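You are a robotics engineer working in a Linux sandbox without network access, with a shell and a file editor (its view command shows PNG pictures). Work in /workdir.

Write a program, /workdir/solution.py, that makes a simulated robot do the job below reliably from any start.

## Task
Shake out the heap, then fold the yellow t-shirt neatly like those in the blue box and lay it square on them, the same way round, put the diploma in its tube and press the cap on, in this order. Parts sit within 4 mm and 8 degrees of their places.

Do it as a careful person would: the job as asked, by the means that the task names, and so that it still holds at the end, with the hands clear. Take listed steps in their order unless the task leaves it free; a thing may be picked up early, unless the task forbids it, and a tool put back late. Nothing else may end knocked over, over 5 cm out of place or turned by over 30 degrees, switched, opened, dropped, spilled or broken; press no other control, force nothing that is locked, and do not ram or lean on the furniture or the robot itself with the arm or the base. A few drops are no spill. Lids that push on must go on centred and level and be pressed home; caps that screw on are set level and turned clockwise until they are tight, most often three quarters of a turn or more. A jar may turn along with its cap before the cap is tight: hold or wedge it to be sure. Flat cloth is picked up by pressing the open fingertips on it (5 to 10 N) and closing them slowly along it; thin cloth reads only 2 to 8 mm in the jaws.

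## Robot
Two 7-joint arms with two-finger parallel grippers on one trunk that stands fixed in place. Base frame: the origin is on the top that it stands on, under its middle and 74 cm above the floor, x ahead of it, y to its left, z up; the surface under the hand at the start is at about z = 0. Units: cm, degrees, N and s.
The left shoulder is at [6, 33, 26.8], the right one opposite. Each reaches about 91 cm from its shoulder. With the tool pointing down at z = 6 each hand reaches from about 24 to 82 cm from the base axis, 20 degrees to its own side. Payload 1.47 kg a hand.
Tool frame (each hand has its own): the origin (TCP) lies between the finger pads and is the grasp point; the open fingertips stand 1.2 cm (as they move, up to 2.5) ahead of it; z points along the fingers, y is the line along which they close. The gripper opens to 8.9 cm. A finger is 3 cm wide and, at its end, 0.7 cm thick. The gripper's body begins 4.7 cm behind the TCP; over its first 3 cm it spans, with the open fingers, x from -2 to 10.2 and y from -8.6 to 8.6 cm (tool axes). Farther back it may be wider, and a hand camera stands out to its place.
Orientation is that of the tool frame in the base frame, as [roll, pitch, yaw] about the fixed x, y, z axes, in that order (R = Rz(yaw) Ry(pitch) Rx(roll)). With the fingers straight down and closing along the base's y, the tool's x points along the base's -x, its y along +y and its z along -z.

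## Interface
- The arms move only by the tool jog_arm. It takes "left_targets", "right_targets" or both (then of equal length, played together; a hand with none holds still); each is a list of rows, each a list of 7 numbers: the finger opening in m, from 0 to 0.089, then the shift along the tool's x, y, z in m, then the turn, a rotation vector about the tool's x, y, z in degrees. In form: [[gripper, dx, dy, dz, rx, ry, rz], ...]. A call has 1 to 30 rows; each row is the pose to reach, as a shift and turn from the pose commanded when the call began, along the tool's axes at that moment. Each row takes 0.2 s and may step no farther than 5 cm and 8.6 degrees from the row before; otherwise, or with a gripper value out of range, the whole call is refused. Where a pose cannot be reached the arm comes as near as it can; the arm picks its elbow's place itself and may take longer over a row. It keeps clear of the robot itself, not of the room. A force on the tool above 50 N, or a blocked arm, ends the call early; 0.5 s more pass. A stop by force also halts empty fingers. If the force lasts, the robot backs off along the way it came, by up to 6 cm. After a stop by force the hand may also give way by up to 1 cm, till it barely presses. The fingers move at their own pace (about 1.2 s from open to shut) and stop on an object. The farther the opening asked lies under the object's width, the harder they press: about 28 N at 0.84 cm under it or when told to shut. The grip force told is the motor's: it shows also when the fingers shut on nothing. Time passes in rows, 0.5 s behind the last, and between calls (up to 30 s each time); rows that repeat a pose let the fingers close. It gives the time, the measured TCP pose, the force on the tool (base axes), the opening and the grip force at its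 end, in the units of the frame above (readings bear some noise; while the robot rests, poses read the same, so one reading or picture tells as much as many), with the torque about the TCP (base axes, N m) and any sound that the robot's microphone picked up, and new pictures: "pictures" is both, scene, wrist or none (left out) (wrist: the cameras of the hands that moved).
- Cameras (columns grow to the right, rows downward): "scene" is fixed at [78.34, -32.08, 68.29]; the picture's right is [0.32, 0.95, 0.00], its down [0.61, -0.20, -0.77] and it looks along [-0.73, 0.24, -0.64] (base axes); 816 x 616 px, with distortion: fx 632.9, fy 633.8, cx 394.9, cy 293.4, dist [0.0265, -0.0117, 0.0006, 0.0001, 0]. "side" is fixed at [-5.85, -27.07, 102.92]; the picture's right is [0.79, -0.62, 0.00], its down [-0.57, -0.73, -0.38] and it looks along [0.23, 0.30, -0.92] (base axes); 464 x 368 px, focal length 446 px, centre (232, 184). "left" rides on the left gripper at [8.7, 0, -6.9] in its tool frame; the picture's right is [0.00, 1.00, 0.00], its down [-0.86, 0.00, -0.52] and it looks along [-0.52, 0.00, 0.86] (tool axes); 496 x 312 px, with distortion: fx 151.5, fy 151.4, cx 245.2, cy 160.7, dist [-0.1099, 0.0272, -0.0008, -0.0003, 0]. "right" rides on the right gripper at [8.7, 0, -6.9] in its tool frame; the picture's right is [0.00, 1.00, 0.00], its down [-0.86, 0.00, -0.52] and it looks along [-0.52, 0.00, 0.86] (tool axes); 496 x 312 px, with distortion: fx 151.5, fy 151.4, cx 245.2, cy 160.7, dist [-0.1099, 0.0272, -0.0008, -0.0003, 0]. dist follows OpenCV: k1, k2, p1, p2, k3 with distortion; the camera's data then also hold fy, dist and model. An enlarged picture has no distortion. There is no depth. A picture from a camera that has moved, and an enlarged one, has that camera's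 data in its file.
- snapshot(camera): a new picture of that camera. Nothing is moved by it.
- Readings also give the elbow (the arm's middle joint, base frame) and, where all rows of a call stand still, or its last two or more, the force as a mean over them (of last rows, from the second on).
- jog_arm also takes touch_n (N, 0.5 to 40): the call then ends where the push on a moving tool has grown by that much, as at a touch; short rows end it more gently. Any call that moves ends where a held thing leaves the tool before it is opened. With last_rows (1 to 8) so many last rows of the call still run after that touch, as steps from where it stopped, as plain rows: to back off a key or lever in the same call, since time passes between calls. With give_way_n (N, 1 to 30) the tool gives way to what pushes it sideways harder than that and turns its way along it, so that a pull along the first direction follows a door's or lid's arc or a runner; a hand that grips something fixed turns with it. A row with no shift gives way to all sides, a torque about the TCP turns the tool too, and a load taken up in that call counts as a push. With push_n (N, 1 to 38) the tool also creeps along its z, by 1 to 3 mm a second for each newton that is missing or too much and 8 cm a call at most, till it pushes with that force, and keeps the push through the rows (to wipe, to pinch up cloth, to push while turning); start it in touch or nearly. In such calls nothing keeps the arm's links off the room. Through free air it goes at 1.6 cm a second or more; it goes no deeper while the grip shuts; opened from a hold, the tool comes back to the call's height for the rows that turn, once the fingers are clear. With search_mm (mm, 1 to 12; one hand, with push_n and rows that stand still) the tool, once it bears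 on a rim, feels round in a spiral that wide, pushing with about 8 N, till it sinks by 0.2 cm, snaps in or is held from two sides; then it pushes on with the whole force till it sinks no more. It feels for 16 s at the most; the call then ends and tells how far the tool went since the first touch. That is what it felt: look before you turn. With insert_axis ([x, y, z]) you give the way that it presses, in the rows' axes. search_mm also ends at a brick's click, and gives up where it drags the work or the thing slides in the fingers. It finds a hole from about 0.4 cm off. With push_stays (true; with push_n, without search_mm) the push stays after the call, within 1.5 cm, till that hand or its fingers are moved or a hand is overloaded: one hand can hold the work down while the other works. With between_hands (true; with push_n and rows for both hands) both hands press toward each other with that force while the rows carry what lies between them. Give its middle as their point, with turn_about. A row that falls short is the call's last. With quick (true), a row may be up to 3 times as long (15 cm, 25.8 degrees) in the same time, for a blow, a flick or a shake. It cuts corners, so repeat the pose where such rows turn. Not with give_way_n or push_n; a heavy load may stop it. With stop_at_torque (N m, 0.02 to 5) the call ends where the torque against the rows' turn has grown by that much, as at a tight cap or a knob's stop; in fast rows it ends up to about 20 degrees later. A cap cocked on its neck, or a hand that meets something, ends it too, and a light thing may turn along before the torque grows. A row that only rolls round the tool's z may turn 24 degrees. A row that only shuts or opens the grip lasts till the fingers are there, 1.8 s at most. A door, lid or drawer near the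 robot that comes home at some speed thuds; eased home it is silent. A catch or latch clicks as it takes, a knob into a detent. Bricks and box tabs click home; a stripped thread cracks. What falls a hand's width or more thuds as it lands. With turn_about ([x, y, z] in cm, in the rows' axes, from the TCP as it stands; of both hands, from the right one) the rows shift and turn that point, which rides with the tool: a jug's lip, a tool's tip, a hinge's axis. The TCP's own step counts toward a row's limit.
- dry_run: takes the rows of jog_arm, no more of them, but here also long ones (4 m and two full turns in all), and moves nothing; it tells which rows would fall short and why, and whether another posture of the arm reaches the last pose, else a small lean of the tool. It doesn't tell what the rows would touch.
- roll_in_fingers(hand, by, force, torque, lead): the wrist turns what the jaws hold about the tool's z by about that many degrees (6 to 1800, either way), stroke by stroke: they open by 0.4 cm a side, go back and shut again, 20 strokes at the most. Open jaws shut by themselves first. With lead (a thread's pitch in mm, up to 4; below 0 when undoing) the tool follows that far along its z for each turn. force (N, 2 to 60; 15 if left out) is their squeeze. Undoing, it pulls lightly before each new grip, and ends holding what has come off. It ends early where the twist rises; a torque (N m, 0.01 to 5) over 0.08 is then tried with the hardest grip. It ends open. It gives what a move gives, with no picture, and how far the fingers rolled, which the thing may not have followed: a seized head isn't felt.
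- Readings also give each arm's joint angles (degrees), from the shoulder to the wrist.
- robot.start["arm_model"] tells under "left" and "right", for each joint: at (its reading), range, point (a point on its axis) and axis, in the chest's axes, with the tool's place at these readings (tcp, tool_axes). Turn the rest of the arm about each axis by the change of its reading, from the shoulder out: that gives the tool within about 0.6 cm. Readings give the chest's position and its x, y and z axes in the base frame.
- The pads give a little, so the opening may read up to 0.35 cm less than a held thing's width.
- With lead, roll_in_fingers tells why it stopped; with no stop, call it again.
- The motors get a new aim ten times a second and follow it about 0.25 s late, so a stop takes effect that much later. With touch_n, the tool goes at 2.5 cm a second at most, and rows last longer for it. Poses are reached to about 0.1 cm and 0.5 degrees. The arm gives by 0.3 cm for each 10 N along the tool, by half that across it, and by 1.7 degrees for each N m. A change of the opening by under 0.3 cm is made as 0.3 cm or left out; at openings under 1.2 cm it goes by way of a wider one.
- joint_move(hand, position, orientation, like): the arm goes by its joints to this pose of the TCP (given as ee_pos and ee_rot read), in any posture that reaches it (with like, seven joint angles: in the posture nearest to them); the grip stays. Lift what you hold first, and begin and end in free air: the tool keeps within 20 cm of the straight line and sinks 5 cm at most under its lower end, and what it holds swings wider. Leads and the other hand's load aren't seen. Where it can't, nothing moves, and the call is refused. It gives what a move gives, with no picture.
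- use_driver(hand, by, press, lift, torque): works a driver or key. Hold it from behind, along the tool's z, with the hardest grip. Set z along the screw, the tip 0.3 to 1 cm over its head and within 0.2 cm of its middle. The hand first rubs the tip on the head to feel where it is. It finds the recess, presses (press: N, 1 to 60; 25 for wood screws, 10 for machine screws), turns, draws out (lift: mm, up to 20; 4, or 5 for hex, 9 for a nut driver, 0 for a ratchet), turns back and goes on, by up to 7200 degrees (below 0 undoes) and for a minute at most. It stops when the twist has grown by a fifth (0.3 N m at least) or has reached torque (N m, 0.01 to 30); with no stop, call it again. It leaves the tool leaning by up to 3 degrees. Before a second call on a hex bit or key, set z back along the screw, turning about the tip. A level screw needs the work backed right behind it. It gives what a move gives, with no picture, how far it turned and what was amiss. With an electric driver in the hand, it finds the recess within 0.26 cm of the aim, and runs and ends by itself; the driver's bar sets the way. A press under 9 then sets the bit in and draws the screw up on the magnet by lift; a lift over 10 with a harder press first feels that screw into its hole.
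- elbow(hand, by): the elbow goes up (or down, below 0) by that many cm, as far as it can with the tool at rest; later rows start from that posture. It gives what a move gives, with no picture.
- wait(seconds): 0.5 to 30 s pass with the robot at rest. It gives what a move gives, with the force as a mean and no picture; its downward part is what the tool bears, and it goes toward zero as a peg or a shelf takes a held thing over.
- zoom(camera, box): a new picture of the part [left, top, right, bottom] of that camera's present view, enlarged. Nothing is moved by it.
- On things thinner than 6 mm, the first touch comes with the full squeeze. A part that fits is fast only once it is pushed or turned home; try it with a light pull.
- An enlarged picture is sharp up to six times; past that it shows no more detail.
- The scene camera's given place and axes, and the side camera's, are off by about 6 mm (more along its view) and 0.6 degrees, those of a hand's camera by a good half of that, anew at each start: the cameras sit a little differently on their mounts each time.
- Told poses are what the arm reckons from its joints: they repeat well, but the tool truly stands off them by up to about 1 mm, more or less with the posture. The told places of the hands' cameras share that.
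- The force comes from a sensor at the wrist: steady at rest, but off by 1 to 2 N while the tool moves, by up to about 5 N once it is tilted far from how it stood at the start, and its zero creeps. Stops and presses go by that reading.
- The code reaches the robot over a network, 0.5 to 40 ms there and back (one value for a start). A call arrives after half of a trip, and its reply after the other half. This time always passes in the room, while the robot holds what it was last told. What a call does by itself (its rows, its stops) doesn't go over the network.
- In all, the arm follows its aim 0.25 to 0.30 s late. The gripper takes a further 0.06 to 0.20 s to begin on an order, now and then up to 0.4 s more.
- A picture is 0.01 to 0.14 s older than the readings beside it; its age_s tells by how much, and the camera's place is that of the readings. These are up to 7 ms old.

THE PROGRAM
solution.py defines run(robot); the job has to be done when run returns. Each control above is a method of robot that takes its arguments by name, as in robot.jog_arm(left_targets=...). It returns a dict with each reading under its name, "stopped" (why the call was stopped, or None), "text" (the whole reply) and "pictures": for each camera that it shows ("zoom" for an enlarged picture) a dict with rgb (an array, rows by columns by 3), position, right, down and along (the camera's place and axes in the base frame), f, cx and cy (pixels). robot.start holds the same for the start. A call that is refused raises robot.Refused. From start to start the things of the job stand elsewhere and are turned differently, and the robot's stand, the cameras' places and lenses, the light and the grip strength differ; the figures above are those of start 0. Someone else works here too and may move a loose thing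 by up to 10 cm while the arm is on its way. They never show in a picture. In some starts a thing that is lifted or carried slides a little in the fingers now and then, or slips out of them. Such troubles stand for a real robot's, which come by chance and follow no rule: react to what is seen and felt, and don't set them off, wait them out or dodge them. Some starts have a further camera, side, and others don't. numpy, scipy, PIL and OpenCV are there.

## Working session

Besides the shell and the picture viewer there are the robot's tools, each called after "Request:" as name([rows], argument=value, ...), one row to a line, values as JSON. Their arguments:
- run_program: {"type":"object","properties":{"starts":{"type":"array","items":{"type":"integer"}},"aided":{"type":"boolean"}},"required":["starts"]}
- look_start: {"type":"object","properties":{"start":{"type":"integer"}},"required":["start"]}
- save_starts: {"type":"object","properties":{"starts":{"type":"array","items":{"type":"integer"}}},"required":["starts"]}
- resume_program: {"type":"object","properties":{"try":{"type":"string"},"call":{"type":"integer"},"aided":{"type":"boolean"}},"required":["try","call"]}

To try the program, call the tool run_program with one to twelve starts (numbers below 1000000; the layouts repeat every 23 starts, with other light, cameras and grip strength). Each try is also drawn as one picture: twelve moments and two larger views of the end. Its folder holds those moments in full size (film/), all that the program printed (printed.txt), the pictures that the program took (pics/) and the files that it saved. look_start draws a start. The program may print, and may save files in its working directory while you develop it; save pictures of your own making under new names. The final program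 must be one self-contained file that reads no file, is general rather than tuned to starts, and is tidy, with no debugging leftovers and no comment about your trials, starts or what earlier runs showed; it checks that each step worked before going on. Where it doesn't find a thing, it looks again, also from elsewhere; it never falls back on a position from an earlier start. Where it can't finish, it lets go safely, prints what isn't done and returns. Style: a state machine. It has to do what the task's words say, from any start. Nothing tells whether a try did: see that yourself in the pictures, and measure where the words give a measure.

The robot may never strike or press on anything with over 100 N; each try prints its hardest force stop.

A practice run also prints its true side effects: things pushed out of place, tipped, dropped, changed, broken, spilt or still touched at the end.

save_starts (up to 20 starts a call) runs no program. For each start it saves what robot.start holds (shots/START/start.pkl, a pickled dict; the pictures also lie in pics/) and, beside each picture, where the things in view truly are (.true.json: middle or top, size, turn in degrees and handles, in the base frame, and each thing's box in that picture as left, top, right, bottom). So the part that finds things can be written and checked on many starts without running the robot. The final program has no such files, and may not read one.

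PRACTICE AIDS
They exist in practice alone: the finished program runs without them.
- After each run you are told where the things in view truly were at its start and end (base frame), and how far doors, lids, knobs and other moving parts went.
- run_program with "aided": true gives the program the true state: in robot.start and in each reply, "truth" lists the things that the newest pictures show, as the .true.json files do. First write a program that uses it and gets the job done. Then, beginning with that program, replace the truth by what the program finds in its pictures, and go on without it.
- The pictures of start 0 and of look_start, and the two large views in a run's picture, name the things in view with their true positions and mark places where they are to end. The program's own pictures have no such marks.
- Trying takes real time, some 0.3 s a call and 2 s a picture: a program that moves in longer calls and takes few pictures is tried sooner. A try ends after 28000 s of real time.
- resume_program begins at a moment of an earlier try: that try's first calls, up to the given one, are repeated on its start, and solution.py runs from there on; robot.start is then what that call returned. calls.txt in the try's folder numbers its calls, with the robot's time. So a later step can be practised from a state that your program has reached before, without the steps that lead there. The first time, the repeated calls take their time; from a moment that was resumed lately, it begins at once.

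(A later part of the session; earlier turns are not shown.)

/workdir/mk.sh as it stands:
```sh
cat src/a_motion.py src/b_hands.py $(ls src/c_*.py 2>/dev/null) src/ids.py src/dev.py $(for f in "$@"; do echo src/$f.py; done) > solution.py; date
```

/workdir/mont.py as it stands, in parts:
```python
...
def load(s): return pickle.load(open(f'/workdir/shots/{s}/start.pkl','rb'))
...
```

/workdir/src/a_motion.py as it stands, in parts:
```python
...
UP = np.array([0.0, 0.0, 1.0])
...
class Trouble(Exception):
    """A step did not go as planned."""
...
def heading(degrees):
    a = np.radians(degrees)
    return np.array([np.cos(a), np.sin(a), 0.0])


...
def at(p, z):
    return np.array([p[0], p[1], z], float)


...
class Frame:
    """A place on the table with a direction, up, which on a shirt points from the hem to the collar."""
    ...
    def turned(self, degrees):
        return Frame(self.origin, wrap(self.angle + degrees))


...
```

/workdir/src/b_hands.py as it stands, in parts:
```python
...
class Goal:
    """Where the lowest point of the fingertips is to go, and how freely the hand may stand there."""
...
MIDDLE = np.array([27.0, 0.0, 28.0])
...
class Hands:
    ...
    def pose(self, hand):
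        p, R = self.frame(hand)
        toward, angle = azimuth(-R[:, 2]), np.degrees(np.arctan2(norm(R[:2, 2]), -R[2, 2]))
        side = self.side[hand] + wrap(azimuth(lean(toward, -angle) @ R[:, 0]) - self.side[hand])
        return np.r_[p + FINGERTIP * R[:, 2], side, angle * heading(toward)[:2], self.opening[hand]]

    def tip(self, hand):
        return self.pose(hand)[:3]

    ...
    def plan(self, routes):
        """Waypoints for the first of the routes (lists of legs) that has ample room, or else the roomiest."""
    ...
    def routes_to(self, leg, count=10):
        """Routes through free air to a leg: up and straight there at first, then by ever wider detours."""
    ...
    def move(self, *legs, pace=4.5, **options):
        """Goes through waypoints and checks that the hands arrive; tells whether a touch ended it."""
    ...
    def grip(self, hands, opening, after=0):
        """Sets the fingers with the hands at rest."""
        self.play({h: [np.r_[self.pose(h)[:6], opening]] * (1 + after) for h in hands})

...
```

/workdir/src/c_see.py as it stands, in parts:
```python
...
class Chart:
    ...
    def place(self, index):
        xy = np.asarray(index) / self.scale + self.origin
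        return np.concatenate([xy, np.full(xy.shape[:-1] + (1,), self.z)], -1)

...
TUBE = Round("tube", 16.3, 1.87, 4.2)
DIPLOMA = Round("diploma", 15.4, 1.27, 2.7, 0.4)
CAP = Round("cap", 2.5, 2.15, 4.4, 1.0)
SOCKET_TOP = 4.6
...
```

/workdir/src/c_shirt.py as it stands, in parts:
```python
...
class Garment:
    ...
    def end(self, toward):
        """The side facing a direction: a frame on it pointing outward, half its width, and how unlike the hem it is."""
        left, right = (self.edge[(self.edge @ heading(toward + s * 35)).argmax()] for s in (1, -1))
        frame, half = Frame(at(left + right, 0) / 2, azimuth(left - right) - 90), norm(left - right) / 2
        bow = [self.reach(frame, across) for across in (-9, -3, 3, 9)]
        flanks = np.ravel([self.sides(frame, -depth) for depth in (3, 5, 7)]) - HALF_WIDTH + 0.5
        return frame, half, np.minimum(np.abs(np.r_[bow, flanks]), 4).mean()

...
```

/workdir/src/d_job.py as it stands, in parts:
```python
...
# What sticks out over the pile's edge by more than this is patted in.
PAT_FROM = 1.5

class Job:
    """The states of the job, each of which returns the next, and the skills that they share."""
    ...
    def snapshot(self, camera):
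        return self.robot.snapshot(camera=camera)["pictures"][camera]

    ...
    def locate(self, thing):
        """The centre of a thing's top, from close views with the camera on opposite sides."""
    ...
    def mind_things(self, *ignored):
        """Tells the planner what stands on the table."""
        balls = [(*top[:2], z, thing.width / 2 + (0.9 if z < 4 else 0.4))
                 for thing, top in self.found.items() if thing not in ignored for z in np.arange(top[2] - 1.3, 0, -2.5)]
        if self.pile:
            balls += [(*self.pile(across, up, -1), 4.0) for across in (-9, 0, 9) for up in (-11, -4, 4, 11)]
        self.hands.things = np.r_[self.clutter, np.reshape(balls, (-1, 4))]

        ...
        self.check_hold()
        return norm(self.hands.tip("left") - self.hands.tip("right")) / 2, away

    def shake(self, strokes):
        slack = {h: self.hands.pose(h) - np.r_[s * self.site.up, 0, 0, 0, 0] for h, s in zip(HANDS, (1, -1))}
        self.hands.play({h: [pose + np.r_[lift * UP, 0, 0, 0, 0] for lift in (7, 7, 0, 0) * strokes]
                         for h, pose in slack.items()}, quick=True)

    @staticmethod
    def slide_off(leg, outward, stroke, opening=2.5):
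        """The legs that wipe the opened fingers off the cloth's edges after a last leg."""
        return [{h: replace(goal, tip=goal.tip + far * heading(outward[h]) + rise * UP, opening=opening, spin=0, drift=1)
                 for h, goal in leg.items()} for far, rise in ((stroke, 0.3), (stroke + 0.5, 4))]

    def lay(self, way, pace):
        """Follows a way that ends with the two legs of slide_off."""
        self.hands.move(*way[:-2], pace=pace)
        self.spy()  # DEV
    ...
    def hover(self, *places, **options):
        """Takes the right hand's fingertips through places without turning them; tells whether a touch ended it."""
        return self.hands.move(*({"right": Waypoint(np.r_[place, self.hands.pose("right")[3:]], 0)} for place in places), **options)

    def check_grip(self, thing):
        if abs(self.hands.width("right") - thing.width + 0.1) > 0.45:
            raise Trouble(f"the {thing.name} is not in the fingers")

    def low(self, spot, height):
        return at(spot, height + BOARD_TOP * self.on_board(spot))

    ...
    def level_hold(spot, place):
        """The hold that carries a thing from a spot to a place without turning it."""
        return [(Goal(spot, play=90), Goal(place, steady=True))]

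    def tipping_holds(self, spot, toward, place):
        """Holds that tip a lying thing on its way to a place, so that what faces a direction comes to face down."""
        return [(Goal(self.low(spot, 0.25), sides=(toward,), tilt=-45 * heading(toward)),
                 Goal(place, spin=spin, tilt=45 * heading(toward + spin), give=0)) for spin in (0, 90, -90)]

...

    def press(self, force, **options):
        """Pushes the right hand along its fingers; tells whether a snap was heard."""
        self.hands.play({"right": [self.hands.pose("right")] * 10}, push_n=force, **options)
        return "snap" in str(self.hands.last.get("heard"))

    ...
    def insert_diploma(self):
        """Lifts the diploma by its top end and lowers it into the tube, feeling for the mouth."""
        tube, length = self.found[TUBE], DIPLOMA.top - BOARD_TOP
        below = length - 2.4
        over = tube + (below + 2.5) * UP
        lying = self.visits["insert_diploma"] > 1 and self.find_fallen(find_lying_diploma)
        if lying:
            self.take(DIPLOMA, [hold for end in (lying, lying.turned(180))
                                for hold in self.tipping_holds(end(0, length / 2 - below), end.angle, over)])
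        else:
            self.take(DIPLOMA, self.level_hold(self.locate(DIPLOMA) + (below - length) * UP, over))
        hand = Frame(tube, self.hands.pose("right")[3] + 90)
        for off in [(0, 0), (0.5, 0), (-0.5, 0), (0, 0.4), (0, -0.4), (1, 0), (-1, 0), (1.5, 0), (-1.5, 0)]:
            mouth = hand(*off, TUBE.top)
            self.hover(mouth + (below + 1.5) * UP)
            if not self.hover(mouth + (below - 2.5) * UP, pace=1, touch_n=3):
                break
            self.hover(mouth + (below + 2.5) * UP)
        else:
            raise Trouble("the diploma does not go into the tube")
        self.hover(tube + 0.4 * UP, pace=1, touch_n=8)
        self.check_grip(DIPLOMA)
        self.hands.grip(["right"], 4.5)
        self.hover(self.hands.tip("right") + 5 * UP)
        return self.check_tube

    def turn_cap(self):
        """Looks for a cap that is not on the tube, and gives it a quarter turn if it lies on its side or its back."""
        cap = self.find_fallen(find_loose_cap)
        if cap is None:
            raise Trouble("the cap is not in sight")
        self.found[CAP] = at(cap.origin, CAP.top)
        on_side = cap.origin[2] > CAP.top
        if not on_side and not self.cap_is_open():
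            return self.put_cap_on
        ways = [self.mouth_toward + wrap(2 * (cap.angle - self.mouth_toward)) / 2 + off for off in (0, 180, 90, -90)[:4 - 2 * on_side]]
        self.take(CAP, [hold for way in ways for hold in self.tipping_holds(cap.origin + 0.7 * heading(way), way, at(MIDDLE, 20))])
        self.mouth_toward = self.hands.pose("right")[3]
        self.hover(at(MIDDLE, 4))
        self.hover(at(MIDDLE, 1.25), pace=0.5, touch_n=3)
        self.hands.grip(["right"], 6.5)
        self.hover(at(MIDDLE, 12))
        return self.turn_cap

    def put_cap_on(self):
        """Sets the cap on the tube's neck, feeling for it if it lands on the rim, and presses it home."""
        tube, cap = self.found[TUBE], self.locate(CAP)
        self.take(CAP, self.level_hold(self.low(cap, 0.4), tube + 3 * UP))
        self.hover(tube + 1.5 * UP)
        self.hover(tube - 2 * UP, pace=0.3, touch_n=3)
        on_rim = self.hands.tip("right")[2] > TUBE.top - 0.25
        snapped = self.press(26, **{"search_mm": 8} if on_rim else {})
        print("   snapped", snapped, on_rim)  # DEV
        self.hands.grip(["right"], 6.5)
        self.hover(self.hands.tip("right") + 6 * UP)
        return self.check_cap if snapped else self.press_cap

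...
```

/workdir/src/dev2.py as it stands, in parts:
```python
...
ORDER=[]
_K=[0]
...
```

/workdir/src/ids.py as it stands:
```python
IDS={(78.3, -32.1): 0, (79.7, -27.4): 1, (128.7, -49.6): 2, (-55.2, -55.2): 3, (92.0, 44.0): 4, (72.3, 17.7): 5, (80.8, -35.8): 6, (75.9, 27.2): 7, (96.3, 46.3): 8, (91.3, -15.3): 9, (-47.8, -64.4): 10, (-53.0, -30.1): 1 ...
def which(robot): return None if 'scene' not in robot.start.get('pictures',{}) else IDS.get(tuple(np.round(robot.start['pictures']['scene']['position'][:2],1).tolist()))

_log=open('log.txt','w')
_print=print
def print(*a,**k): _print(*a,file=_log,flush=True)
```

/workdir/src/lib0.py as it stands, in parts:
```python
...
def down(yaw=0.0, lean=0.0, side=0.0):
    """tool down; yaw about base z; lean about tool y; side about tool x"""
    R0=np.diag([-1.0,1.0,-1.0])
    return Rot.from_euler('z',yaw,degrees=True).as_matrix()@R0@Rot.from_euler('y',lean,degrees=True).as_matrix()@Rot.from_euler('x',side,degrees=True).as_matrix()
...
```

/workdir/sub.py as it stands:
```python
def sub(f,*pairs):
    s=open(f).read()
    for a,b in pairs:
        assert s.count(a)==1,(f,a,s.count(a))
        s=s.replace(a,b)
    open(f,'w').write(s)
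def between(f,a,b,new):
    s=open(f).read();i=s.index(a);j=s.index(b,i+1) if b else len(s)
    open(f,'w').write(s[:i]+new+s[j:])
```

```bash
cd /workdir; export OMP_NUM_THREADS=1 OPENBLAS_NUM_THREADS=1; python - <<'E'
from sub import *
between('src/d_job.py','    @staticmethod\n    def level_hold','    def press(self, force','''    def tipping_holds(self, ends):
        """Holds at frames on a lying thing that tip it, so that the frame's direction comes to point down."""
        return [(Goal(self.low(end.origin, 0.25), sides=(end.angle,), tilt=-tilt * end.up),
                 {"spin": spin, "tilt": (90 - tilt) * end.turned(spin).up, "give": 0})
                for tilt in (45, 20) for spin in (0, 90, -90) for end in ends]

    def take(self, thing, holds, place, down_to):
        """Grips a thing, lifts it straight up and carries it to a place from where it can be lowered to a height.

        A hold is a goal for the grip, and how the hand is to stand at the place; the first with room is taken."""
        def routes(grip, stance):
            above = replace(grip, tip=grip.tip + 4 * UP, opening=thing.width + 1.8, give=0)
            goals = [Goal(grip.tip, steady=True), Goal(at(grip.tip, place[2]), thing.width - thing.squeeze, steady=True),
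                     Goal(place, **stance), Goal(at(place, down_to), steady=True)]
            return ([*route, *({"right": goal} for goal in goals)] for route in self.hands.routes_to({"right": above}, 4))

        self.mind_things(thing)
        *approach, down, lift, carry, _ = self.hands.plan(itertools.chain(*zip(*itertools.starmap(routes, holds))))
        self.hands.move(*approach)
        if self.hands.move(down, touch_n=4) and self.hands.tip("right")[2] > down["right"].pose[2] + 0.5:
            raise Trouble(f"the fingers met something above the {thing.name}")
        self.hands.grip(["right"], thing.width - thing.squeeze, after=2)
        self.hands.trail.clear()
        self.check_grip(thing)
        self.hands.move(lift, carry, pace=2.5)
        self.check_grip(thing)

''')
sub('src/d_job.py',
('''        over = tube + (below + 2.5) * UP
''',''),
('''            self.take(DIPLOMA, [hold for end in (lying, lying.turned(180))
                                for hold in self.tipping_holds(end(0, length / 2 - below), end.angle, over)])
        else:
            self.take(DIPLOMA, self.level_hold(self.locate(DIPLOMA) + (below - length) * UP, over))
''','''            holds = self.tipping_holds([Frame(end(0, length / 2 - below), end.angle) for end in (lying, lying.turned(180))])
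        else:
            holds = [(Goal(self.locate(DIPLOMA) + (below - length) * UP, play=90), {"steady": True})]
        self.take(DIPLOMA, holds, tube + (below + 2.5) * UP, TUBE.top + 3)
'''),
("self.take(CAP, self.level_hold(self.low(cap, 0.4), tube + 3 * UP))",'self.take(CAP, [(Goal(self.low(cap, 0.4), play=90), {"steady": True})], tube + 3 * UP, TUBE.top + 3)'),
('''        self.take(CAP, [hold for way in ways for hold in self.tipping_holds(cap.origin + 0.7 * heading(way), way, at(MIDDLE, 20))])
''','''        self.take(CAP, self.tipping_holds([Frame(cap.origin + 0.7 * heading(way), way) for way in ways]), at(MIDDLE, 20), 0.3)
'''),
("        self.hover(at(MIDDLE, 1.25), pace=0.5, touch_n=3)","        self.hover(at(MIDDLE, 1.2), pace=0.5, touch_n=3)"))
E
sh mk.sh d_job dev2
(python t_drop.py 1 > /tmp/a.txt 2>&1 & python t_drop.py 2 > /tmp/b.txt 2>&1; wait); cat /tmp/a.txt /tmp/b.txt
```

```text
[39.0, -2.0, 4.0, 26.0] <12 1.3> <1 2.3> 3 | <25 1.2> !!right=-1.1 !!right=-0.3 !!right=-1.4 <1 2.4> 5 |
[47.0, -24.0, 4.0, 82.0] <47 0.7> !!right=0.7 !!arms=0.6 !!arms=0.6 12 | <3 1.2> 1 |
[29.0, -20.0, 4.0, 37.0] EXC no clear way for the arms <47 0.4> <2 3.3> 5 | EXC no clear way for the arms <47 0.4> <2 3.3> 3 |
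[46.0, -24.0, 2.0, 87.0] <2 1.6> 1 | <3 1.2> 1 |
[52.0, -1.0, 2.0, 130.0] 0 | <3 1.2> 1 |
[26.0, -16.0, 4.0, 83.0] <13 2.2> 2 | <10 2.4> EXC no clear way for the arms <47 0.4> <2 3.3> 11 |
[27.0, -12.0, 2.0, 153.0] <7 2.8> !!right=0.9 3 | <5 0.8> !!right=0.8 !!right=0.9 !!right=0.9 !!right=0.9 2 |
[32.0, -5.0, 4.0, 92.0] <2 2.0> 1 | <4 1.0> !!right=0.7 2 |
[30.0, -7.0, 2.0, 34.0] EXC no clear way for the arms <47 0.4> <2 3.3> 10 | EXC no clear way for the arms <95 0.4> <2 3.3> 18 |
[49.0, -5.0, 2.0, 158.0] <6 2.7> !!right=0.9 1 | <4 0.9> !!right=0.9 <1 2.2> 2 |
[28.0, -14.0, 4.0, 131.0] <1 1.8> 1 | <10 2.2> <3 1.2> 1 |
[27.0, -25.0, 2.0, 118.0] 1 | <3 1.2> 1 |
[52.0, -11.0, 2.0, 70.0] 0 | <3 1.2> 1 |
[28.0, -27.0, 2.0, 159.0] <6 1.3> !!right=0.9 1 | <3 1.2> 1 |
[44.0, -5.0, 2.0, 116.0] <47 0.5> !!right=0.5 !!right=0.5 <2 3.3> 20 | <95 0.5> !!right=0.5 !!right=0.5 !!right=-0.9 !!right=-0.2 !!right=-1.2 <1 2.5> 21 |
[28.0, -33.0, 2.0, 126.0] 0 | <3 1.2> 1 |
[38.0, -3.0, 2.0, 150.0] <4 0.9> 1 | <56 1.1> <1 2.4> 6 |
[52.0, -14.0, 2.0, 138.0] <2 1.4> 1 | <3 1.2> <1 2.3> 1 |
[30.0, -13.0, 2.0, 20.0] EXC no clear way for the arms <47 0.4> <2 3.3> 3 | <3 1.2> 1 |
[48.0, -31.0, 2.0, 81.0] !!arms=0.7 !!arms=0.7 1 | <3 1.2> 1 |
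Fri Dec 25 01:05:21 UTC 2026
```

```bash
cd /workdir; export OMP_NUM_THREADS=1 OPENBLAS_NUM_THREADS=1; V=1 timeout 25 python t_drop.py 1 2>&1 | sed 's/ F\[/ Q[/' | head -36 | tail -19
```

```text
[59.0|4] look r:[36.9,-21.2,30.7] [20,-21,-8] Q[36,-51,-10,147,-12,62,12] w8.90   
[60.5|4] look r:[35.0,-3.3,30.7] [20,-21,-8] Q[41,-29,9,134,-8,56,32] w8.90 <0 3.3>  
[65.0|8] take r:[44.9,-2.0,15.9] [123,26,20] Q[29,42,15,67,-7,106,-80] w6.20 <25 1.2>  
[67.9|8] take r:[38.7,-2.0,5.3] [206,40,20] Q[16,53,33,76,-11,101,-156] w6.20   !!right=1.4
[68.6|8] take r:[38.7,-2.0,1.3] [206,40,20] Q[17,57,32,76,-12,97,-156] w6.20   !!right=1.2
[69.7|8] take r:[38.7,-2.0,1.3] [206,40,20] Q[17,57,32,76,-12,97,-156] w4.36   
[74.0|9] take r:[27.0,-0.0,21.1] [206,-40,-20] Q[23,-55,56,166,29,21,-154] w4.36   
[75.3|9] turn_cap r:[27.0,-0.0,4.0] [206,-40,-20] Q[-26,-36,116,169,27,-24,-133] w4.36   !!right=-1.1
[77.0|9] turn_cap r:[27.0,0.0,1.2] [206,-40,-20] Q[-36,-41,126,167,24,-29,-127] w4.36   !!right=-0.3
[77.7|9] turn_cap r:[27.0,0.0,1.2] [206,-40,-20] Q[-36,-41,126,167,24,-29,-127] w6.50   !!right=1.0
[78.8|9] turn_cap r:[27.0,-0.0,12.0] [206,-40,-20] Q[10,-40,80,170,37,-2,-149] w6.50   !!right=-1.4
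[83.3|9] locate r:[32.6,-5.6,21.4] [109,13,0] Q[-13,-14,49,123,18,77,-80] w8.90 <1 2.4>  !!right=1.6
[87.8|9] locate r:[37.8,-8.1,21.3] [-48,5,0] Q[-43,-31,68,123,31,78,59] w8.90   
[90.9|9] locate r:[41.2,-9.7,21.3] [-150,0,0] Q[-60,-55,69,121,50,87,143] w8.90   
[92.2|9] locate r:[41.2,-9.7,21.3] [-150,0,0] Q[-23,-16,52,125,14,65,172] w8.90   ELBOW
[96.7|9] locate r:[41.2,-9.7,21.3] [14,0,0] Q[-2,-11,33,125,7,64,14] w8.90   
[97.6|9] locate r:[41.2,-9.7,21.3] [30,0,0] Q[0,-11,32,125,6,64,-2] w8.90   
   located tube [41.16, -9.66, 16.3] [41.16, -9.66, 16.3]
[39.0, -2.0, 4.0, 26.0] <12 1.3> <1 2.3> 3 | <25 1.2> !!right=-1.1 !!right=-0.3 !!right=-1.4 <1 2.4> 5 |
```

```bash
cd /workdir; export OMP_NUM_THREADS=1 OPENBLAS_NUM_THREADS=1; cat > src/x_drop.py <<'E'
def _drop(s,thing,spot,to,share):
    s.mind_things(thing)
    above = {"right": Goal(spot + 4 * UP, thing.width + 1.8, play=90, give=0)}
    top=at(spot,to[2]);end=spot+(top-spot)*share if share<1 else top+(to-top)*(share-1)
    legs = [{"right": Goal(place, opening, steady=True)} for place, opening in [(spot, None), (at(spot,end[2]), thing.width - thing.squeeze), (end, None)]]
    way = s.hands.plan([*route, *legs] for route in s.hands.routes_to(above, 4))
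    s.hands.move(*way[:-2]);s.hands.grip(["right"], thing.width - thing.squeeze, after=2)
    s.hands.move(*way[-2:], pace=2.5);s.hands.grip(["right"], thing.width+.5)
    raise Trouble('FORCED drop')
_T={}
def _truth(s,name):
    for cam in('right','scene'):
        for t in s.robot.snapshot(camera=cam).get('truth',[]):
            if name in t['name']: print('   truth',t['name'],t['centre'],t['yaw'],t['tilt']);return t
_ins,_put,_ff=Job.insert_diploma,Job.put_cap_on,Job.find_fallen
def insert_diploma(s):
    _T.setdefault('t',s.hands.last['clock']);n=s.visits['insert_diploma']
    if n==1: _drop(s,DIPLOMA,s.locate(DIPLOMA)-2.4*UP,s.found[TUBE]+14.9*UP,[1.2,1.4,.8,1,1.15,1.3,1.45,1.6,1.75,1.35,1.08,1.5][_K[0]])
    if n>2: s.found[DIPLOMA]=at(s.found[DIPLOMA],SOCKET_TOP);return s.put_cap_on
    return _ins(s)
def put_cap_on(s):
    _T.setdefault('c',s.hands.last['clock'])
    if s.visits['put_cap_on']>1: _truth(s,'cap');raise RuntimeError('end')
    if _K[0]%3==0: return s.turn_cap
    _drop(s,CAP,at(s.locate(CAP),1.0),s.found[TUBE]+3*UP,[0,.5,.7,0,1.1,1.25,0,.4,1.5,0,1,.85][_K[0]])
def find_fallen(s,finder):
    f=_ff(s,finder);print('   fallen',f and np.round([*f.origin,f.angle],1).tolist());t=_truth(s,'cap' if finder is find_loose_cap else 'rolled')
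    if not f and finder is find_loose_cap: raise RuntimeError('end')
    if not f and not(t and t['tilt']<20): raise Trouble('FORCED no diploma')
    return f
def cap_is_open(s):
    try: s.locate(CAP)
    except Trouble as e: print('   ',e)
    t=_truth(s,'cap')
    return bool(t and t['tilt']>120) or (_K[0]%3==0 and s.visits['turn_cap'] in(1,3))
Job.insert_diploma,Job.put_cap_on,Job.find_fallen,Job.cap_is_open=insert_diploma,put_cap_on,find_fallen,cap_is_open
_keep0=_keep
def _keep(job,name):
    _keep0(job,name);c=job.hands.last['clock']
    if c>_T.get('t',1e9)+330 or c>_T.get('c',1e9)+170 or time.time()-_T0>3700: raise RuntimeError('DEV end')
ORDER[:]=[0,3,15,22,12,20,2,21,14,16,9,10]
E
grep -o "^IDS.*" src/ids.py | python -c "
import sys;d=eval(sys.stdin.read()[4:]);print(len(d),sorted(d.values()))"; head -1 runs/022_start46/log.txt runs/022_start50/log.txt; python -c "
import json
for d in ('022_start46','023_start0','022_start50','023_start4'): print(json.load(open(f'/workdir/runs/{d}/pics/000_scene.json'))['position'])"
```

```text
40 [0, 1, 2, 3, 4, 5, 6, 7, 8, 9, 10, 11, 12, 13, 14, 15, 16, 17, 18, 19, 20, 21, 22, 23, 24, 25, 26, 27, 28, 29, 30, 31, 32, 33, 34, 35, 36, 37, 38, 39]
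==> runs/022_start46/log.txt <==
VAR None {'slip': 0}

==> runs/022_start50/log.txt <==
VAR None {'slip': 0}
[-22.6, -55.4, 85.62]
[78.34, -32.08, 68.29]
[73.4, -30.84, 75.17]
[92.01, 44.05, 86.17]
```

```bash
cd /workdir; export OMP_NUM_THREADS=1 OPENBLAS_NUM_THREADS=1; sed -i 's/^ORDER\[:\]=.*/ORDER[:]=[20,21,22,23,25,26,32,33,35,37,38,39]/' src/x_drop.py; sh mk.sh d_job dev2 x_drop; (timeout 200 python fake2.py 022 48 58 > /tmp/a.txt 2>&1 & timeout 200 python fake2.py 022 49 67 > /tmp/b.txt 2>&1; wait); cat /tmp/a.txt /tmp/b.txt | grep -E "^(STATE|EXC|---|Trace|   RES|   fallen|Not)|pat_in|Error" | sed 's/ F\[[^]]*\]//; s/ Q .*//' | cut -c1-150 | tr '\n' '|' | sed 's/STATE //g'
```

```text
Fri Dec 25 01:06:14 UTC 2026
--- 48|survey|assess|shake_out|assess|spread|assess|fold_far_side|assess|fold_near_side|assess|measure_pile|stack|check_stack|   RESULT [0.5, -0.3, 0.8, 17.7, 22.3, 1.9, -0.6, 0.2, -2.9]|pat_in|[146.0|18] pat_in r:[-14.0,-7.2,11.9] [202,-3,-6] w4.00 <0 2.9>  |[148.7|18] pat_in r:[-16.3,-8.1,4.5] [202,-3,-6] w4.00   |[150.2|18] pat_in r:[-14.9,-7.6,11.9] [202,-3,-6] w4.00   |check_stack|   RESULT [0.5, -0.3, 0.8, 17.7, 22.3, 1.9, -0.6, 0.2, -2.9]|pat_in|[154.8|19] pat_in r:[-14.0,-7.2,11.9] [202,-3,-6] w4.00 <0 2.9>  |[157.5|19] pat_in r:[-16.3,-8.1,4.5] [202,-3,-6] w4.00   |[159.0|19] pat_in r:[-14.9,-7.6,11.9] [202,-3,-6] w4.00   |check_stack|   RESULT [0.5, -0.3, 0.8, 17.7, 22.3, 1.9, -0.6, 0.2, -2.9]|pat_in|[163.6|19] pat_in r:[-14.0,-7.2,11.9] [202,-3,-6] w4.00 <0 2.9>  |[166.3|19] pat_in r:[-16.3,-8.1,4.5] [202,-3,-6] w4.00   |[167.8|19] pat_in r:[-14.9,-7.6,11.9] [202,-3,-6] w4.00   |check_stack|   RESULT [0.5, -0.3, 0.8, 17.7, 22.3, 1.9, -0.6, 0.2, -2.9]|check_tube|insert_diploma|EXC insert_diploma: FORCED drop|check_tube|put_cap_on|turn_cap|   fallen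 [41.2, -27.6, 2.5, 45.0]|turn_cap|   fallen [41.2, -27.6, 2.5, 45.0]|put_cap_on|EXC RuntimeError('end') [('put_cap_on', 1691)]|RuntimeError('end')|--- 58|survey|assess|shake_out|assess|spread|assess|fold_far_side|assess|fold_near_side|assess|measure_pile|stack|check_stack|   RESULT [0.2, -0.3, -5.3, 17.7, 22.2, 2.5, -1.2, -0.7, -2.7]|pat_in|[139.4|40] pat_in r:[-10.7,-14.6,11.6] [166,0,0] w4.00 <0 2.6>  |[142.3|40] pat_in r:[-13.8,-13.9,4.2] [166,0,0] w4.00   |[143.8|40] pat_in r:[-12.3,-14.2,11.6] [166,0,0] w4.00   |check_stack|   RESULT [0.2, -0.3, -5.3, 17.7, 22.2, 2.5, -1.2, -0.7, -2.7]|pat_in|[147.2|41] pat_in r:[-10.7,-14.6,11.6] [166,0,0] w4.00 <0 2.6>  |[150.1|41] pat_in r:[-13.8,-13.9,4.2] [166,0,0] w4.00   |[151.6|41] pat_in r:[-12.3,-14.2,11.6] [166,0,0] w4.00   |check_stack|   RESULT [0.2, -0.3, -5.3, 17.7, 22.2, 2.5, -1.2, -0.7, -2.7]|pat_in|[155.0|41] pat_in r:[-10.7,-14.6,11.6] [166,0,0] w4.00 <0 2.6>  |[157.9|41] pat_in r:[-13.8,-13.9,4.2] [166,0,0] w4.00   |[159.4|41] pat_in r:[-12.3,-14.2,11.6] [166,0,0] w4.00   |check_stack|   RESULT [0.2, -0.3, -5.3, 17.7, 22.2, 2.5, -1.2, -0.7, -2.7]|check_tube|insert_diploma|EXC insert_diploma: FORCED drop|check_tube|put_cap_on|turn_cap|   fallen [41.6, -27.3, 2.5, 45.0]|turn_cap|   fallen [41.6, -27.3, 2.5, 45.0]|put_cap_on|EXC RuntimeError('end') [('put_cap_on', 1691)]|RuntimeError('end')|--- 49|survey|assess|shake_out|assess|spread|assess|fold_far_side|assess|fold_near_side|assess|measure_pile|stack|check_stack|   RESULT [-0.2, -0.2, -2.0, 18.5, 22.6, 2.3, 0.7, 0.7, -2.7]|pat_in|[148.5|22] pat_in r:[-35.8,-12.1,11.6] [173,0,0] w4.00 <0 3.0>  |[151.2|22] pat_in r:[-32.9,-12.5,4.2] [173,0,0] w4.00   |[152.7|22] pat_in r:[-34.4,-12.3,11.6] [173,0,0] w4.00   |check_stack|   RESULT [-0.2, -0.2, -2.0, 18.5, 22.6, 2.3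, 0.7, 0.7, -2.7]|pat_in|[155.7|22] pat_in r:[-19.3,-20.6,30.7] [150,19,-11] w8.90 <0 3.3>  ELBOW|[157.6|22] pat_in r:[-35.8,-12.1,11.6] [173,0,0] w4.00   |[160.3|22] pat_in r:[-32.9,-12.5,4.2] [173,0,0] w4.00   |[161.8|22] pat_in r:[-34.4,-12.3,11.6] [173,0,0] w4.00   |check_stack|   RESULT [-0.2, -0.2, -2.0, 18.5, 22.6, 2.3, 0.7, 0.7, -2.7]|pat_in|[165.4|22] pat_in r:[-35.8,-12.1,11.6] [173,0,0] w4.00 <0 3.3>  |[168.1|22] pat_in r:[-32.9,-12.5,4.2] [173,0,0] w4.00   |[169.6|22] pat_in r:[-34.4,-12.3,11.6] [173,0,0] w4.00   |check_stack|   RESULT [-0.2, -0.2, -2.0, 18.5, 22.6, 2.3, 0.7, 0.7, -2.7]|check_tube|insert_diploma|EXC insert_diploma: FORCED drop|check_tube|put_cap_on|turn_cap|   fallen [40.9, -27.1, 2.5, 45.0]|turn_cap|   fallen [40.9, -27.1, 2.5, 45.0]|put_cap_on|EXC RuntimeError('end') [('put_cap_on', 1691)]|RuntimeError('end')|--- 67|survey|assess|shake_out|assess|spread|assess|fold_far_side|assess|fold_near_side|assess|measure_pile|stack|check_stack|   RESULT [0.3, -0.7, -1.9, 17.7, 22.4, 1.8, -0.2, 0.8, -2.8]|pat_in|[143.7|40] pat_in r:[-13.9,-12.1,11.6] [194,0,0] w4.00 <0 3.3>  |[146.4|40] pat_in r:[-16.2,-12.6,4.2] [194,0,0] w4.00   |[147.9|40] pat_in r:[-14.8,-12.3,11.6] [194,0,0] w4.00   |check_stack|   RESULT [0.3, -0.7, -1.9, 17.7, 22.4, 1.8, -0.2, 0.8, -2.8]|pat_in|[152.1|41] pat_in r:[-13.9,-12.1,11.6] [194,0,0] w4.00 <0 3.3>  |[154.8|41] pat_in r:[-16.2,-12.6,4.2] [194,0,0] w4.00   |[156.3|41] pat_in r:[-14.8,-12.3,11.6] [194,0,0] w4.00   |check_stack|   RESULT [0.3, -0.7, -1.9, 17.7, 22.4, 1.8, -0.2, 0.8, -2.8]|pat_in|[160.5|41] pat_in r:[-13.9,-12.1,11.6] [194,0,0] w4.00 <0 3.3>  |[163.2|41] pat_in r:[-16.2,-12.6,4.2] [194,0,0] w4.00   |[164.7|41] pat_in r:[-14.8,-12.3,11.6] [194,0,0] w4.00   |check_stack|   RESULT [0.3, -0.7, -1.9, 17.7, 22.4,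 1.8, -0.2, 0.8, -2.8]|check_tube|insert_diploma|EXC insert_diploma: FORCED drop|check_tube|put_cap_on|EXC put_cap_on: FORCED drop|check_cap|
```

```bash
cd /workdir; sed -i 's/^PAT_FROM = 1.5/PAT_FROM = 1.3/' src/d_job.py; sh mk.sh d_job dev2 x_drop
```

```text
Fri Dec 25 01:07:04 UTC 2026
```

Request:
run_program(starts=[20,21,22,23,25,26,32,33,35,37,38,39], aided=true)

```text
start 20: the program ran to its end; ended at 560 s after 347 calls; force stops 0; side effects: none; picture: runs/024_start20/film.png
truly, at the start (base frame, cm): yellow t-shirt middle [17.2, -12.8, 3.2], its own corners (two of the hem, then the upper outer ends) [[25.1, -12.4, 0.2], [17.9, -13.3, 0.1], [12.2, -3.0, 0.1], [22.7, -20.5, 0.1]], the middle of its top edge [8.8, -10.6, 0.5], 20% lying open; rolled diploma middle [41.0, -18.4, 8.0], turned 0.0 degrees; gold tube cap middle [41.0, -26.9, 1.6], turned 0.0 degrees; blue diploma tube middle [41.0, -9.9, 8.5], turned 0.0 degrees; diploma board middle [41.0, -17.9, 2.3], turned 0.0 degrees
truly, at the end (base frame, cm): yellow t-shirt middle [-26.9, -21.4, 6.4], its own corners (two of the hem, then the upper outer ends) [[-28.1, -13.5, 6.0], [-25.4, -12.7, 5.5], [-29.8, -17.0, 7.0], [-25.4, -18.2, 6.7]], the middle of its top edge [-24.8, -10.9, 4.7], 24% lying open; rolled diploma middle [40.9, -16.8, 11.0], turned 0.0 degrees; gold tube cap middle [27.6, 0.2, 2.1], turned -135.0 degrees; blue diploma tube middle [41.0, -9.9, 8.5], turned 0.0 degrees; diploma board middle [41.0, -17.9, 2.3], turned 0.0 degrees; tea towel middle [34.2, 29.2, 2.5], its own corners [[36.4, 26.7, 0.2], [31.9, 42.9, 0.0], [39.7, 35.0, 1.1], [39.0, 15.2, 0.1]], 17% lying open
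RuntimeError('DEV end')

start 21: the program ran to its end; ended at 315 s after 126 calls; force stops 0; side effects: none; picture: runs/024_start21/film.png
truly, at the start (base frame, cm): yellow t-shirt middle [17.2, -12.8, 3.2], its own corners (two of the hem, then the upper outer ends) [[25.1, -12.4, 0.2], [17.9, -13.3, 0.1], [12.2, -3.0, 0.1], [22.7, -20.5, 0.1]], the middle of its top edge [8.8, -10.6, 0.5], 20% lying open; rolled diploma middle [41.0, -18.4, 8.0], turned 0.0 degrees; gold tube cap middle [41.0, -26.9, 1.6], turned 0.0 degrees; blue diploma tube middle [41.0, -9.9, 8.5], turned 0.0 degrees; diploma board middle [41.0, -17.9, 2.3], turned 0.0 degrees
truly, at the end (base frame, cm): yellow t-shirt middle [29.4, -2.5, 1.4], its own corners (two of the hem, then the upper outer ends) [[31.1, -22.1, 0.8], [20.0, -16.0, 0.2], [26.5, 17.1, 0.4], [18.3, -5.8, 0.1]], the middle of its top edge [27.6, 14.1, 1.5], 39% lying open; rolled diploma middle [41.0, -18.4, 8.0], turned 0.0 degrees; gold tube cap middle [41.0, -26.9, 1.6], turned 0.0 degrees; blue diploma tube middle [41.0, -9.9, 8.5], turned 0.0 degrees; diploma board middle [41.0, -17.9, 2.3], turned 0.0 degrees; tea towel middle [34.2, 29.2, 2.5], its own corners [[36.4, 26.7, 0.2], [31.9, 42.9, 0.0], [39.7, 34.9, 1.0], [38.9, 15.0, 0.1]], 17% lying open
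RuntimeError('DEV end')

start 22: the program ran to its end; ended at 326 s after 203 calls; force stops 0; side effects: none; picture: runs/024_start22/film.png
truly, at the start (base frame, cm): yellow t-shirt middle [17.2, -12.8, 3.2], its own corners (two of the hem, then the upper outer ends) [[25.1, -12.4, 0.2], [17.9, -13.3, 0.1], [12.2, -3.0, 0.1], [22.7, -20.5, 0.1]], the middle of its top edge [8.8, -10.6, 0.5], 20% lying open; rolled diploma middle [41.0, -18.4, 8.0], turned 0.0 degrees; gold tube cap middle [41.0, -26.9, 1.6], turned 0.0 degrees; blue diploma tube middle [41.0, -9.9, 8.5], turned 0.0 degrees; diploma board middle [41.0, -17.9, 2.3], turned 0.0 degrees
truly, at the end (base frame, cm): yellow t-shirt middle [-24.0, -18.0, 6.3], its own corners (two of the hem, then the upper outer ends) [[-27.0, -10.3, 5.4], [-20.5, -9.3, 4.8], [-27.6, -12.8, 6.7], [-21.1, -14.5, 6.4]], the middle of its top edge [-26.0, -8.3, 4.7], 24% lying open; rolled diploma middle [41.0, -10.0, 8.4], turned 1.0 degrees; gold tube cap middle [41.1, -27.0, 1.6], turned 5.0 degrees; diploma board middle [41.0, -17.9, 2.3], turned 0.0 degrees; blue diploma tube middle [41.0, -9.9, 8.5], turned 0.0 degrees; tea towel middle [34.2, 29.1, 2.5], its own corners [[36.4, 26.7, 0.2], [31.9, 42.9, 0.0], [39.6, 34.9, 1.1], [39.0, 15.0, 0.1]], 17% lying open
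RuntimeError('end')

start 23: the program ran to its end; ended at 482 s after 257 calls; force stops 0; side effects: none; picture: runs/024_start23/film.png
truly, at the start (base frame, cm): yellow t-shirt middle [17.8, -11.0, 3.2], its own corners (two of the hem, then the upper outer ends) [[9.9, -11.5, 0.2], [17.1, -10.6, 0.1], [22.7, -20.8, 0.1], [12.3, -3.3, 0.1]], the middle of its top edge [26.2, -13.2, 0.5], 20% lying open; rolled diploma middle [41.0, -18.4, 8.0], turned 0.0 degrees; gold tube cap middle [41.0, -26.9, 1.6], turned 0.0 degrees; blue diploma tube middle [41.0, -9.9, 8.5], turned 0.0 degrees; diploma board middle [41.0, -17.9, 2.3], turned 0.0 degrees; tea towel middle [34.2, 29.2, 2.6], its own corners [[36.4, 26.7, 0.2], [31.9, 42.9, 0.0], [39.6, 35.1, 1.2], [39.0, 15.2, 0.1]], 17% lying open
truly, at the end (base frame, cm): yellow t-shirt middle [-23.1, -11.7, 6.2], its own corners (two of the hem, then the upper outer ends) [[-28.0, -4.5, 6.5], [-23.7, -1.9, 5.6], [-25.8, -8.9, 6.4], [-21.5, -8.1, 6.8]], the middle of its top edge [-28.5, -2.8, 4.8], 26% lying open; rolled diploma middle [41.0, -9.8, 8.4], turned 6.0 degrees; gold tube cap middle [27.3, 0.0, 2.2], turned 90.0 degrees; blue diploma tube middle [41.0, -9.9, 8.5], turned 0.0 degrees; diploma board middle [41.0, -17.9, 2.3], turned 0.0 degrees; tea towel middle [34.2, 29.2, 2.5], its own corners [[36.4, 26.7, 0.2], [31.9, 42.9, 0.0], [39.7, 34.9, 0.9], [38.9, 15.0, 0.1]], 17% lying open
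RuntimeError('DEV end')

start 25: the program ran to its end; ended at 361 s after 229 calls; force stops 0; side effects: none; picture: runs/024_start25/film.png
truly, at the start (base frame, cm): yellow t-shirt middle [17.2, -12.8, 3.2], its own corners (two of the hem, then the upper outer ends) [[25.1, -12.4, 0.2], [17.9, -13.3, 0.1], [12.2, -3.0, 0.1], [22.7, -20.5, 0.1]], the middle of its top edge [8.8, -10.6, 0.5], 20% lying open; rolled diploma middle [41.0, -18.4, 8.0], turned 0.0 degrees; gold tube cap middle [41.0, -26.9, 1.6], turned 0.0 degrees; blue diploma tube middle [41.0, -9.9, 8.5], turned 0.0 degrees; diploma board middle [41.0, -17.9, 2.3], turned 0.0 degrees
truly, at the end (base frame, cm): yellow t-shirt middle [-24.1, -19.2, 6.2], its own corners (two of the hem, then the upper outer ends) [[-27.7, -12.8, 5.4], [-26.0, -10.8, 5.5], [-26.3, -17.1, 6.0], [-24.3, -16.5, 6.7]], the middle of its top edge [-27.8, -9.4, 4.7], 25% lying open; rolled diploma middle [45.4, 4.3, 1.3], turned 179.0 degrees; gold tube cap middle [41.1, -25.2, 1.6], turned 1.0 degrees; diploma board middle [41.0, -17.9, 2.3], turned 0.0 degrees; blue diploma tube middle [41.0, -9.9, 8.5], turned 0.0 degrees; tea towel middle [34.2, 29.2, 2.6], its own corners [[36.4, 26.7, 0.2], [31.9, 42.9, 0.0], [39.6, 35.0, 1.1], [39.0, 15.1, 0.1]], 17% lying open
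RuntimeError('end')

start 26: the program ran to its end; ended at 362 s after 229 calls; force stops 0; side effects: none; picture: runs/024_start26/film.png
truly, at the start (base frame, cm): yellow t-shirt middle [17.2, -12.8, 3.2], its own corners (two of the hem, then the upper outer ends) [[25.1, -12.4, 0.2], [17.9, -13.3, 0.1], [12.2, -3.0, 0.1], [22.7, -20.5, 0.1]], the middle of its top edge [8.8, -10.6, 0.5], 20% lying open; rolled diploma middle [41.0, -18.4, 8.0], turned 0.0 degrees; gold tube cap middle [41.0, -26.9, 1.6], turned 0.0 degrees; blue diploma tube middle [41.0, -9.9, 8.5], turned 0.0 degrees; diploma board middle [41.0, -17.9, 2.3], turned 0.0 degrees
truly, at the end (base frame, cm): yellow t-shirt middle [-23.8, -19.6, 6.4], its own corners (two of the hem, then the upper outer ends) [[-33.6, -10.3, 3.4], [-20.9, -13.6, 4.8], [-27.2, -16.1, 6.5], [-19.7, -16.7, 7.6]], the middle of its top edge [-20.2, -8.3, 4.7], 27% lying open; rolled diploma middle [41.1, -10.1, 8.4], turned -81.0 degrees; gold tube cap middle [40.9, -22.8, 1.6], turned 4.0 degrees; diploma board middle [41.0, -17.9, 2.3], turned 0.0 degrees; blue diploma tube middle [41.0, -9.9, 8.5], turned 0.0 degrees; tea towel middle [34.2, 29.2, 2.5], its own corners [[36.4, 26.7, 0.2], [31.9, 42.9, 0.0], [39.7, 34.9, 1.0], [39.0, 15.2, 0.1]], 17% lying open
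RuntimeError('end')

start 32: the program ran to its end; ended at 471 s after 269 calls; force stops 0; side effects: none; picture: runs/024_start32/film.png
truly, at the start (base frame, cm): yellow t-shirt middle [17.2, -12.8, 3.2], its own corners (two of the hem, then the upper outer ends) [[25.1, -12.4, 0.2], [17.9, -13.3, 0.1], [12.2, -3.0, 0.1], [22.7, -20.5, 0.1]], the middle of its top edge [8.8, -10.6, 0.5], 20% lying open; rolled diploma middle [41.0, -18.4, 8.0], turned 0.0 degrees; gold tube cap middle [41.0, -26.9, 1.6], turned 0.0 degrees; blue diploma tube middle [41.0, -9.9, 8.5], turned 0.0 degrees; diploma board middle [41.0, -17.9, 2.3], turned 0.0 degrees
truly, at the end (base frame, cm): yellow t-shirt middle [-23.8, -16.2, 6.1], its own corners (two of the hem, then the upper outer ends) [[-23.8, -7.7, 5.4], [-18.4, -8.0, 5.9], [-23.5, -12.6, 5.9], [-19.8, -11.8, 6.4]], the middle of its top edge [-20.8, -5.5, 4.7], 26% lying open; rolled diploma middle [49.6, -11.4, 1.7], turned -81.0 degrees; gold tube cap middle [27.6, -0.4, 2.2], turned -141.0 degrees; tea towel middle [34.2, 29.2, 2.5], its own corners [[36.4, 26.7, 0.2], [31.9, 42.9, 0.0], [39.7, 35.0, 1.2], [39.0, 15.1, 0.1]], 17% lying open; blue diploma tube middle [41.0, -9.9, 8.5], turned 0.0 degrees; diploma board middle [41.0, -17.9, 2.3], turned 0.0 degrees
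RuntimeError('DEV end')

start 33: the program ran to its end; ended at 289 s after 120 calls; force stops 0; side effects: none; picture: runs/024_start33/film.png
truly, at the start (base frame, cm): yellow t-shirt middle [17.8, -11.0, 3.2], its own corners (two of the hem, then the upper outer ends) [[9.9, -11.5, 0.2], [17.1, -10.6, 0.1], [22.7, -20.8, 0.1], [12.3, -3.3, 0.1]], the middle of its top edge [26.2, -13.2, 0.5], 20% lying open; rolled diploma middle [41.0, -18.4, 8.0], turned 0.0 degrees; gold tube cap middle [41.0, -26.9, 1.6], turned 0.0 degrees; blue diploma tube middle [41.0, -9.9, 8.5], turned 0.0 degrees; diploma board middle [41.0, -17.9, 2.3], turned 0.0 degrees
truly, at the end (base frame, cm): yellow t-shirt middle [-27.9, -14.4, 6.0], its own corners (two of the hem, then the upper outer ends) [[-33.2, -3.8, 5.3], [-23.7, -5.3, 5.3], [-25.2, -9.5, 5.3], [-26.3, -10.9, 6.0]], the middle of its top edge [-26.3, -3.3, 4.7], 27% lying open; rolled diploma middle [41.0, -18.4, 8.0], turned 0.0 degrees; gold tube cap middle [41.0, -26.9, 1.6], turned 0.0 degrees; folded yellow t-shirt middle [-28.1, -12.9, 3.5], turned -2.0 degrees; folded yellow t-shirt middle [-28.1, -12.2, 1.4], turned -3.0 degrees; blue shirt box middle [-28.3, -12.6, 1.8], turned -2.0 degrees
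RuntimeError('DEV end')

start 35: the program ran to its end; ended at 330 s after 194 calls; force stops 1, the hardest at 50 N; side effects: none; picture: runs/024_start35/film.png
truly, at the start (base frame, cm): yellow t-shirt middle [17.2, -12.8, 3.2], its own corners (two of the hem, then the upper outer ends) [[25.1, -12.4, 0.2], [17.9, -13.3, 0.1], [12.2, -3.0, 0.1], [22.7, -20.5, 0.1]], the middle of its top edge [8.8, -10.6, 0.5], 20% lying open; rolled diploma middle [41.0, -18.4, 8.0], turned 0.0 degrees; gold tube cap middle [41.0, -26.9, 1.6], turned 0.0 degrees; blue diploma tube middle [41.0, -9.9, 8.5], turned 0.0 degrees; diploma board middle [41.0, -17.9, 2.3], turned 0.0 degrees
truly, at the end (base frame, cm): yellow t-shirt middle [-25.9, -19.2, 6.3], its own corners (two of the hem, then the upper outer ends) [[-26.6, -9.9, 5.1], [-21.9, -13.2, 5.5], [-29.1, -14.8, 7.0], [-23.4, -17.2, 7.0]], the middle of its top edge [-22.2, -8.8, 4.7], 25% lying open; rolled diploma middle [25.9, -10.8, 1.3], turned -101.0 degrees; gold tube cap middle [42.2, -23.3, 1.6], turned -4.0 degrees; diploma board middle [41.0, -17.9, 2.3], turned 0.0 degrees; blue diploma tube middle [40.9, -9.9, 8.5], turned 0.0 degrees; tea towel middle [34.2, 29.2, 2.5], its own corners [[36.4, 26.7, 0.2], [31.9, 42.9, 0.0], [39.7, 35.0, 1.1], [39.0, 15.2, 0.1]], 17% lying open
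RuntimeError('end')

start 37: the program ran to its end; ended at 457 s after 288 calls; force stops 0; side effects: none; picture: runs/024_start37/film.png
truly, at the start (base frame, cm): yellow t-shirt middle [17.2, -12.8, 3.2], its own corners (two of the hem, then the upper outer ends) [[25.1, -12.4, 0.2], [17.9, -13.3, 0.1], [12.2, -3.0, 0.1], [22.7, -20.5, 0.1]], the middle of its top edge [8.8, -10.6, 0.5], 20% lying open; rolled diploma middle [41.0, -18.4, 8.0], turned 0.0 degrees; gold tube cap middle [41.0, -26.9, 1.6], turned 0.0 degrees; blue diploma tube middle [41.0, -9.9, 8.5], turned 0.0 degrees; diploma board middle [41.0, -17.9, 2.3], turned 0.0 degrees; tea towel middle [34.2, 29.2, 2.6], its own corners [[36.4, 26.7, 0.2], [31.9, 42.9, 0.0], [39.6, 35.1, 1.2], [39.0, 15.2, 0.1]], 17% lying open
truly, at the end (base frame, cm): yellow t-shirt middle [-26.3, -20.4, 6.3], its own corners (two of the hem, then the upper outer ends) [[-31.2, -11.7, 5.1], [-25.9, -14.3, 6.2], [-26.5, -18.1, 6.2], [-28.8, -16.3, 5.5]], the middle of its top edge [-26.8, -9.3, 5.2], 25% lying open; rolled diploma middle [40.6, -14.0, 10.7], turned -3.0 degrees; gold tube cap middle [26.9, 0.8, 1.0], turned -176.0 degrees; blue diploma tube middle [41.0, -9.9, 8.5], turned 0.0 degrees; diploma board middle [41.0, -17.9, 2.3], turned 0.0 degrees; tea towel middle [34.2, 29.2, 2.5], its own corners [[36.4, 26.7, 0.2], [31.9, 42.9, 0.0], [39.6, 35.0, 1.1], [39.0, 15.1, 0.1]], 17% lying open
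RuntimeError('end')

start 38: the program ran to its end; ended at 358 s after 183 calls; force stops 0; side effects: none; picture: runs/024_start38/film.png
truly, at the start (base frame, cm): yellow t-shirt middle [17.8, -11.0, 3.2], its own corners (two of the hem, then the upper outer ends) [[9.9, -11.5, 0.2], [17.1, -10.6, 0.1], [22.7, -20.8, 0.1], [12.3, -3.3, 0.1]], the middle of its top edge [26.2, -13.2, 0.5], 20% lying open; rolled diploma middle [41.0, -18.4, 8.0], turned 0.0 degrees; gold tube cap middle [41.0, -26.9, 1.6], turned 0.0 degrees; blue diploma tube middle [41.0, -9.9, 8.5], turned 0.0 degrees; diploma board middle [41.0, -17.9, 2.3], turned 0.0 degrees
truly, at the end (base frame, cm): yellow t-shirt middle [-21.8, -16.4, 6.6], its own corners (two of the hem, then the upper outer ends) [[-28.8, -9.2, 5.5], [-22.3, -11.7, 7.0], [-23.1, -12.8, 6.6], [-20.5, -10.9, 6.7]], the middle of its top edge [-25.6, -5.8, 4.7], 25% lying open; rolled diploma middle [26.1, -10.2, 1.3], turned 91.0 degrees; gold tube cap middle [40.9, -27.1, 1.6], turned 1.0 degrees; tea towel middle [34.2, 29.2, 2.6], its own corners [[36.4, 26.7, 0.2], [31.9, 42.9, 0.0], [39.7, 35.1, 1.0], [39.0, 15.2, 0.1]], 17% lying open; blue diploma tube middle [41.0, -9.9, 8.5], turned 0.0 degrees; diploma board middle [41.0, -17.9, 2.3], turned 0.0 degrees
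RuntimeError('DEV end')

start 39: the program ran to its end; ended at 426 s after 275 calls; force stops 0; side effects: none; picture: runs/024_start39/film.png
truly, at the start (base frame, cm): yellow t-shirt middle [17.2, -12.8, 3.2], its own corners (two of the hem, then the upper outer ends) [[25.1, -12.4, 0.2], [17.9, -13.3, 0.1], [12.2, -3.0, 0.1], [22.7, -20.5, 0.1]], the middle of its top edge [8.8, -10.6, 0.5], 20% lying open; rolled diploma middle [41.0, -18.4, 8.0], turned 0.0 degrees; gold tube cap middle [41.0, -26.9, 1.6], turned 0.0 degrees; blue diploma tube middle [41.0, -9.9, 8.5], turned 0.0 degrees; diploma board middle [41.0, -17.9, 2.3], turned 0.0 degrees; tea towel middle [34.2, 29.2, 2.6], its own corners [[36.4, 26.7, 0.2], [31.9, 42.9, 0.0], [39.6, 35.1, 1.2], [39.0, 15.2, 0.1]], 17% lying open
truly, at the end (base frame, cm): yellow t-shirt middle [-25.1, -18.0, 6.2], its own corners (two of the hem, then the upper outer ends) [[-25.5, -8.0, 5.4], [-19.9, -12.8, 5.3], [-23.0, -13.6, 5.4], [-24.3, -14.1, 6.2]], the middle of its top edge [-24.6, -6.3, 4.7], 26% lying open; rolled diploma middle [57.8, -15.1, 1.3], turned 156.0 degrees; gold tube cap middle [41.2, -26.7, 1.6], turned -2.0 degrees; diploma board middle [41.0, -17.9, 2.3], turned 0.0 degrees; blue diploma tube middle [41.0, -10.0, 8.5], turned 0.0 degrees; tea towel middle [34.1, 29.2, 2.6], its own corners [[36.4, 26.7, 0.2], [31.9, 42.9, 0.0], [39.7, 35.0, 1.2], [39.0, 15.2, 0.1]], 17% lying open
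RuntimeError('end')
```

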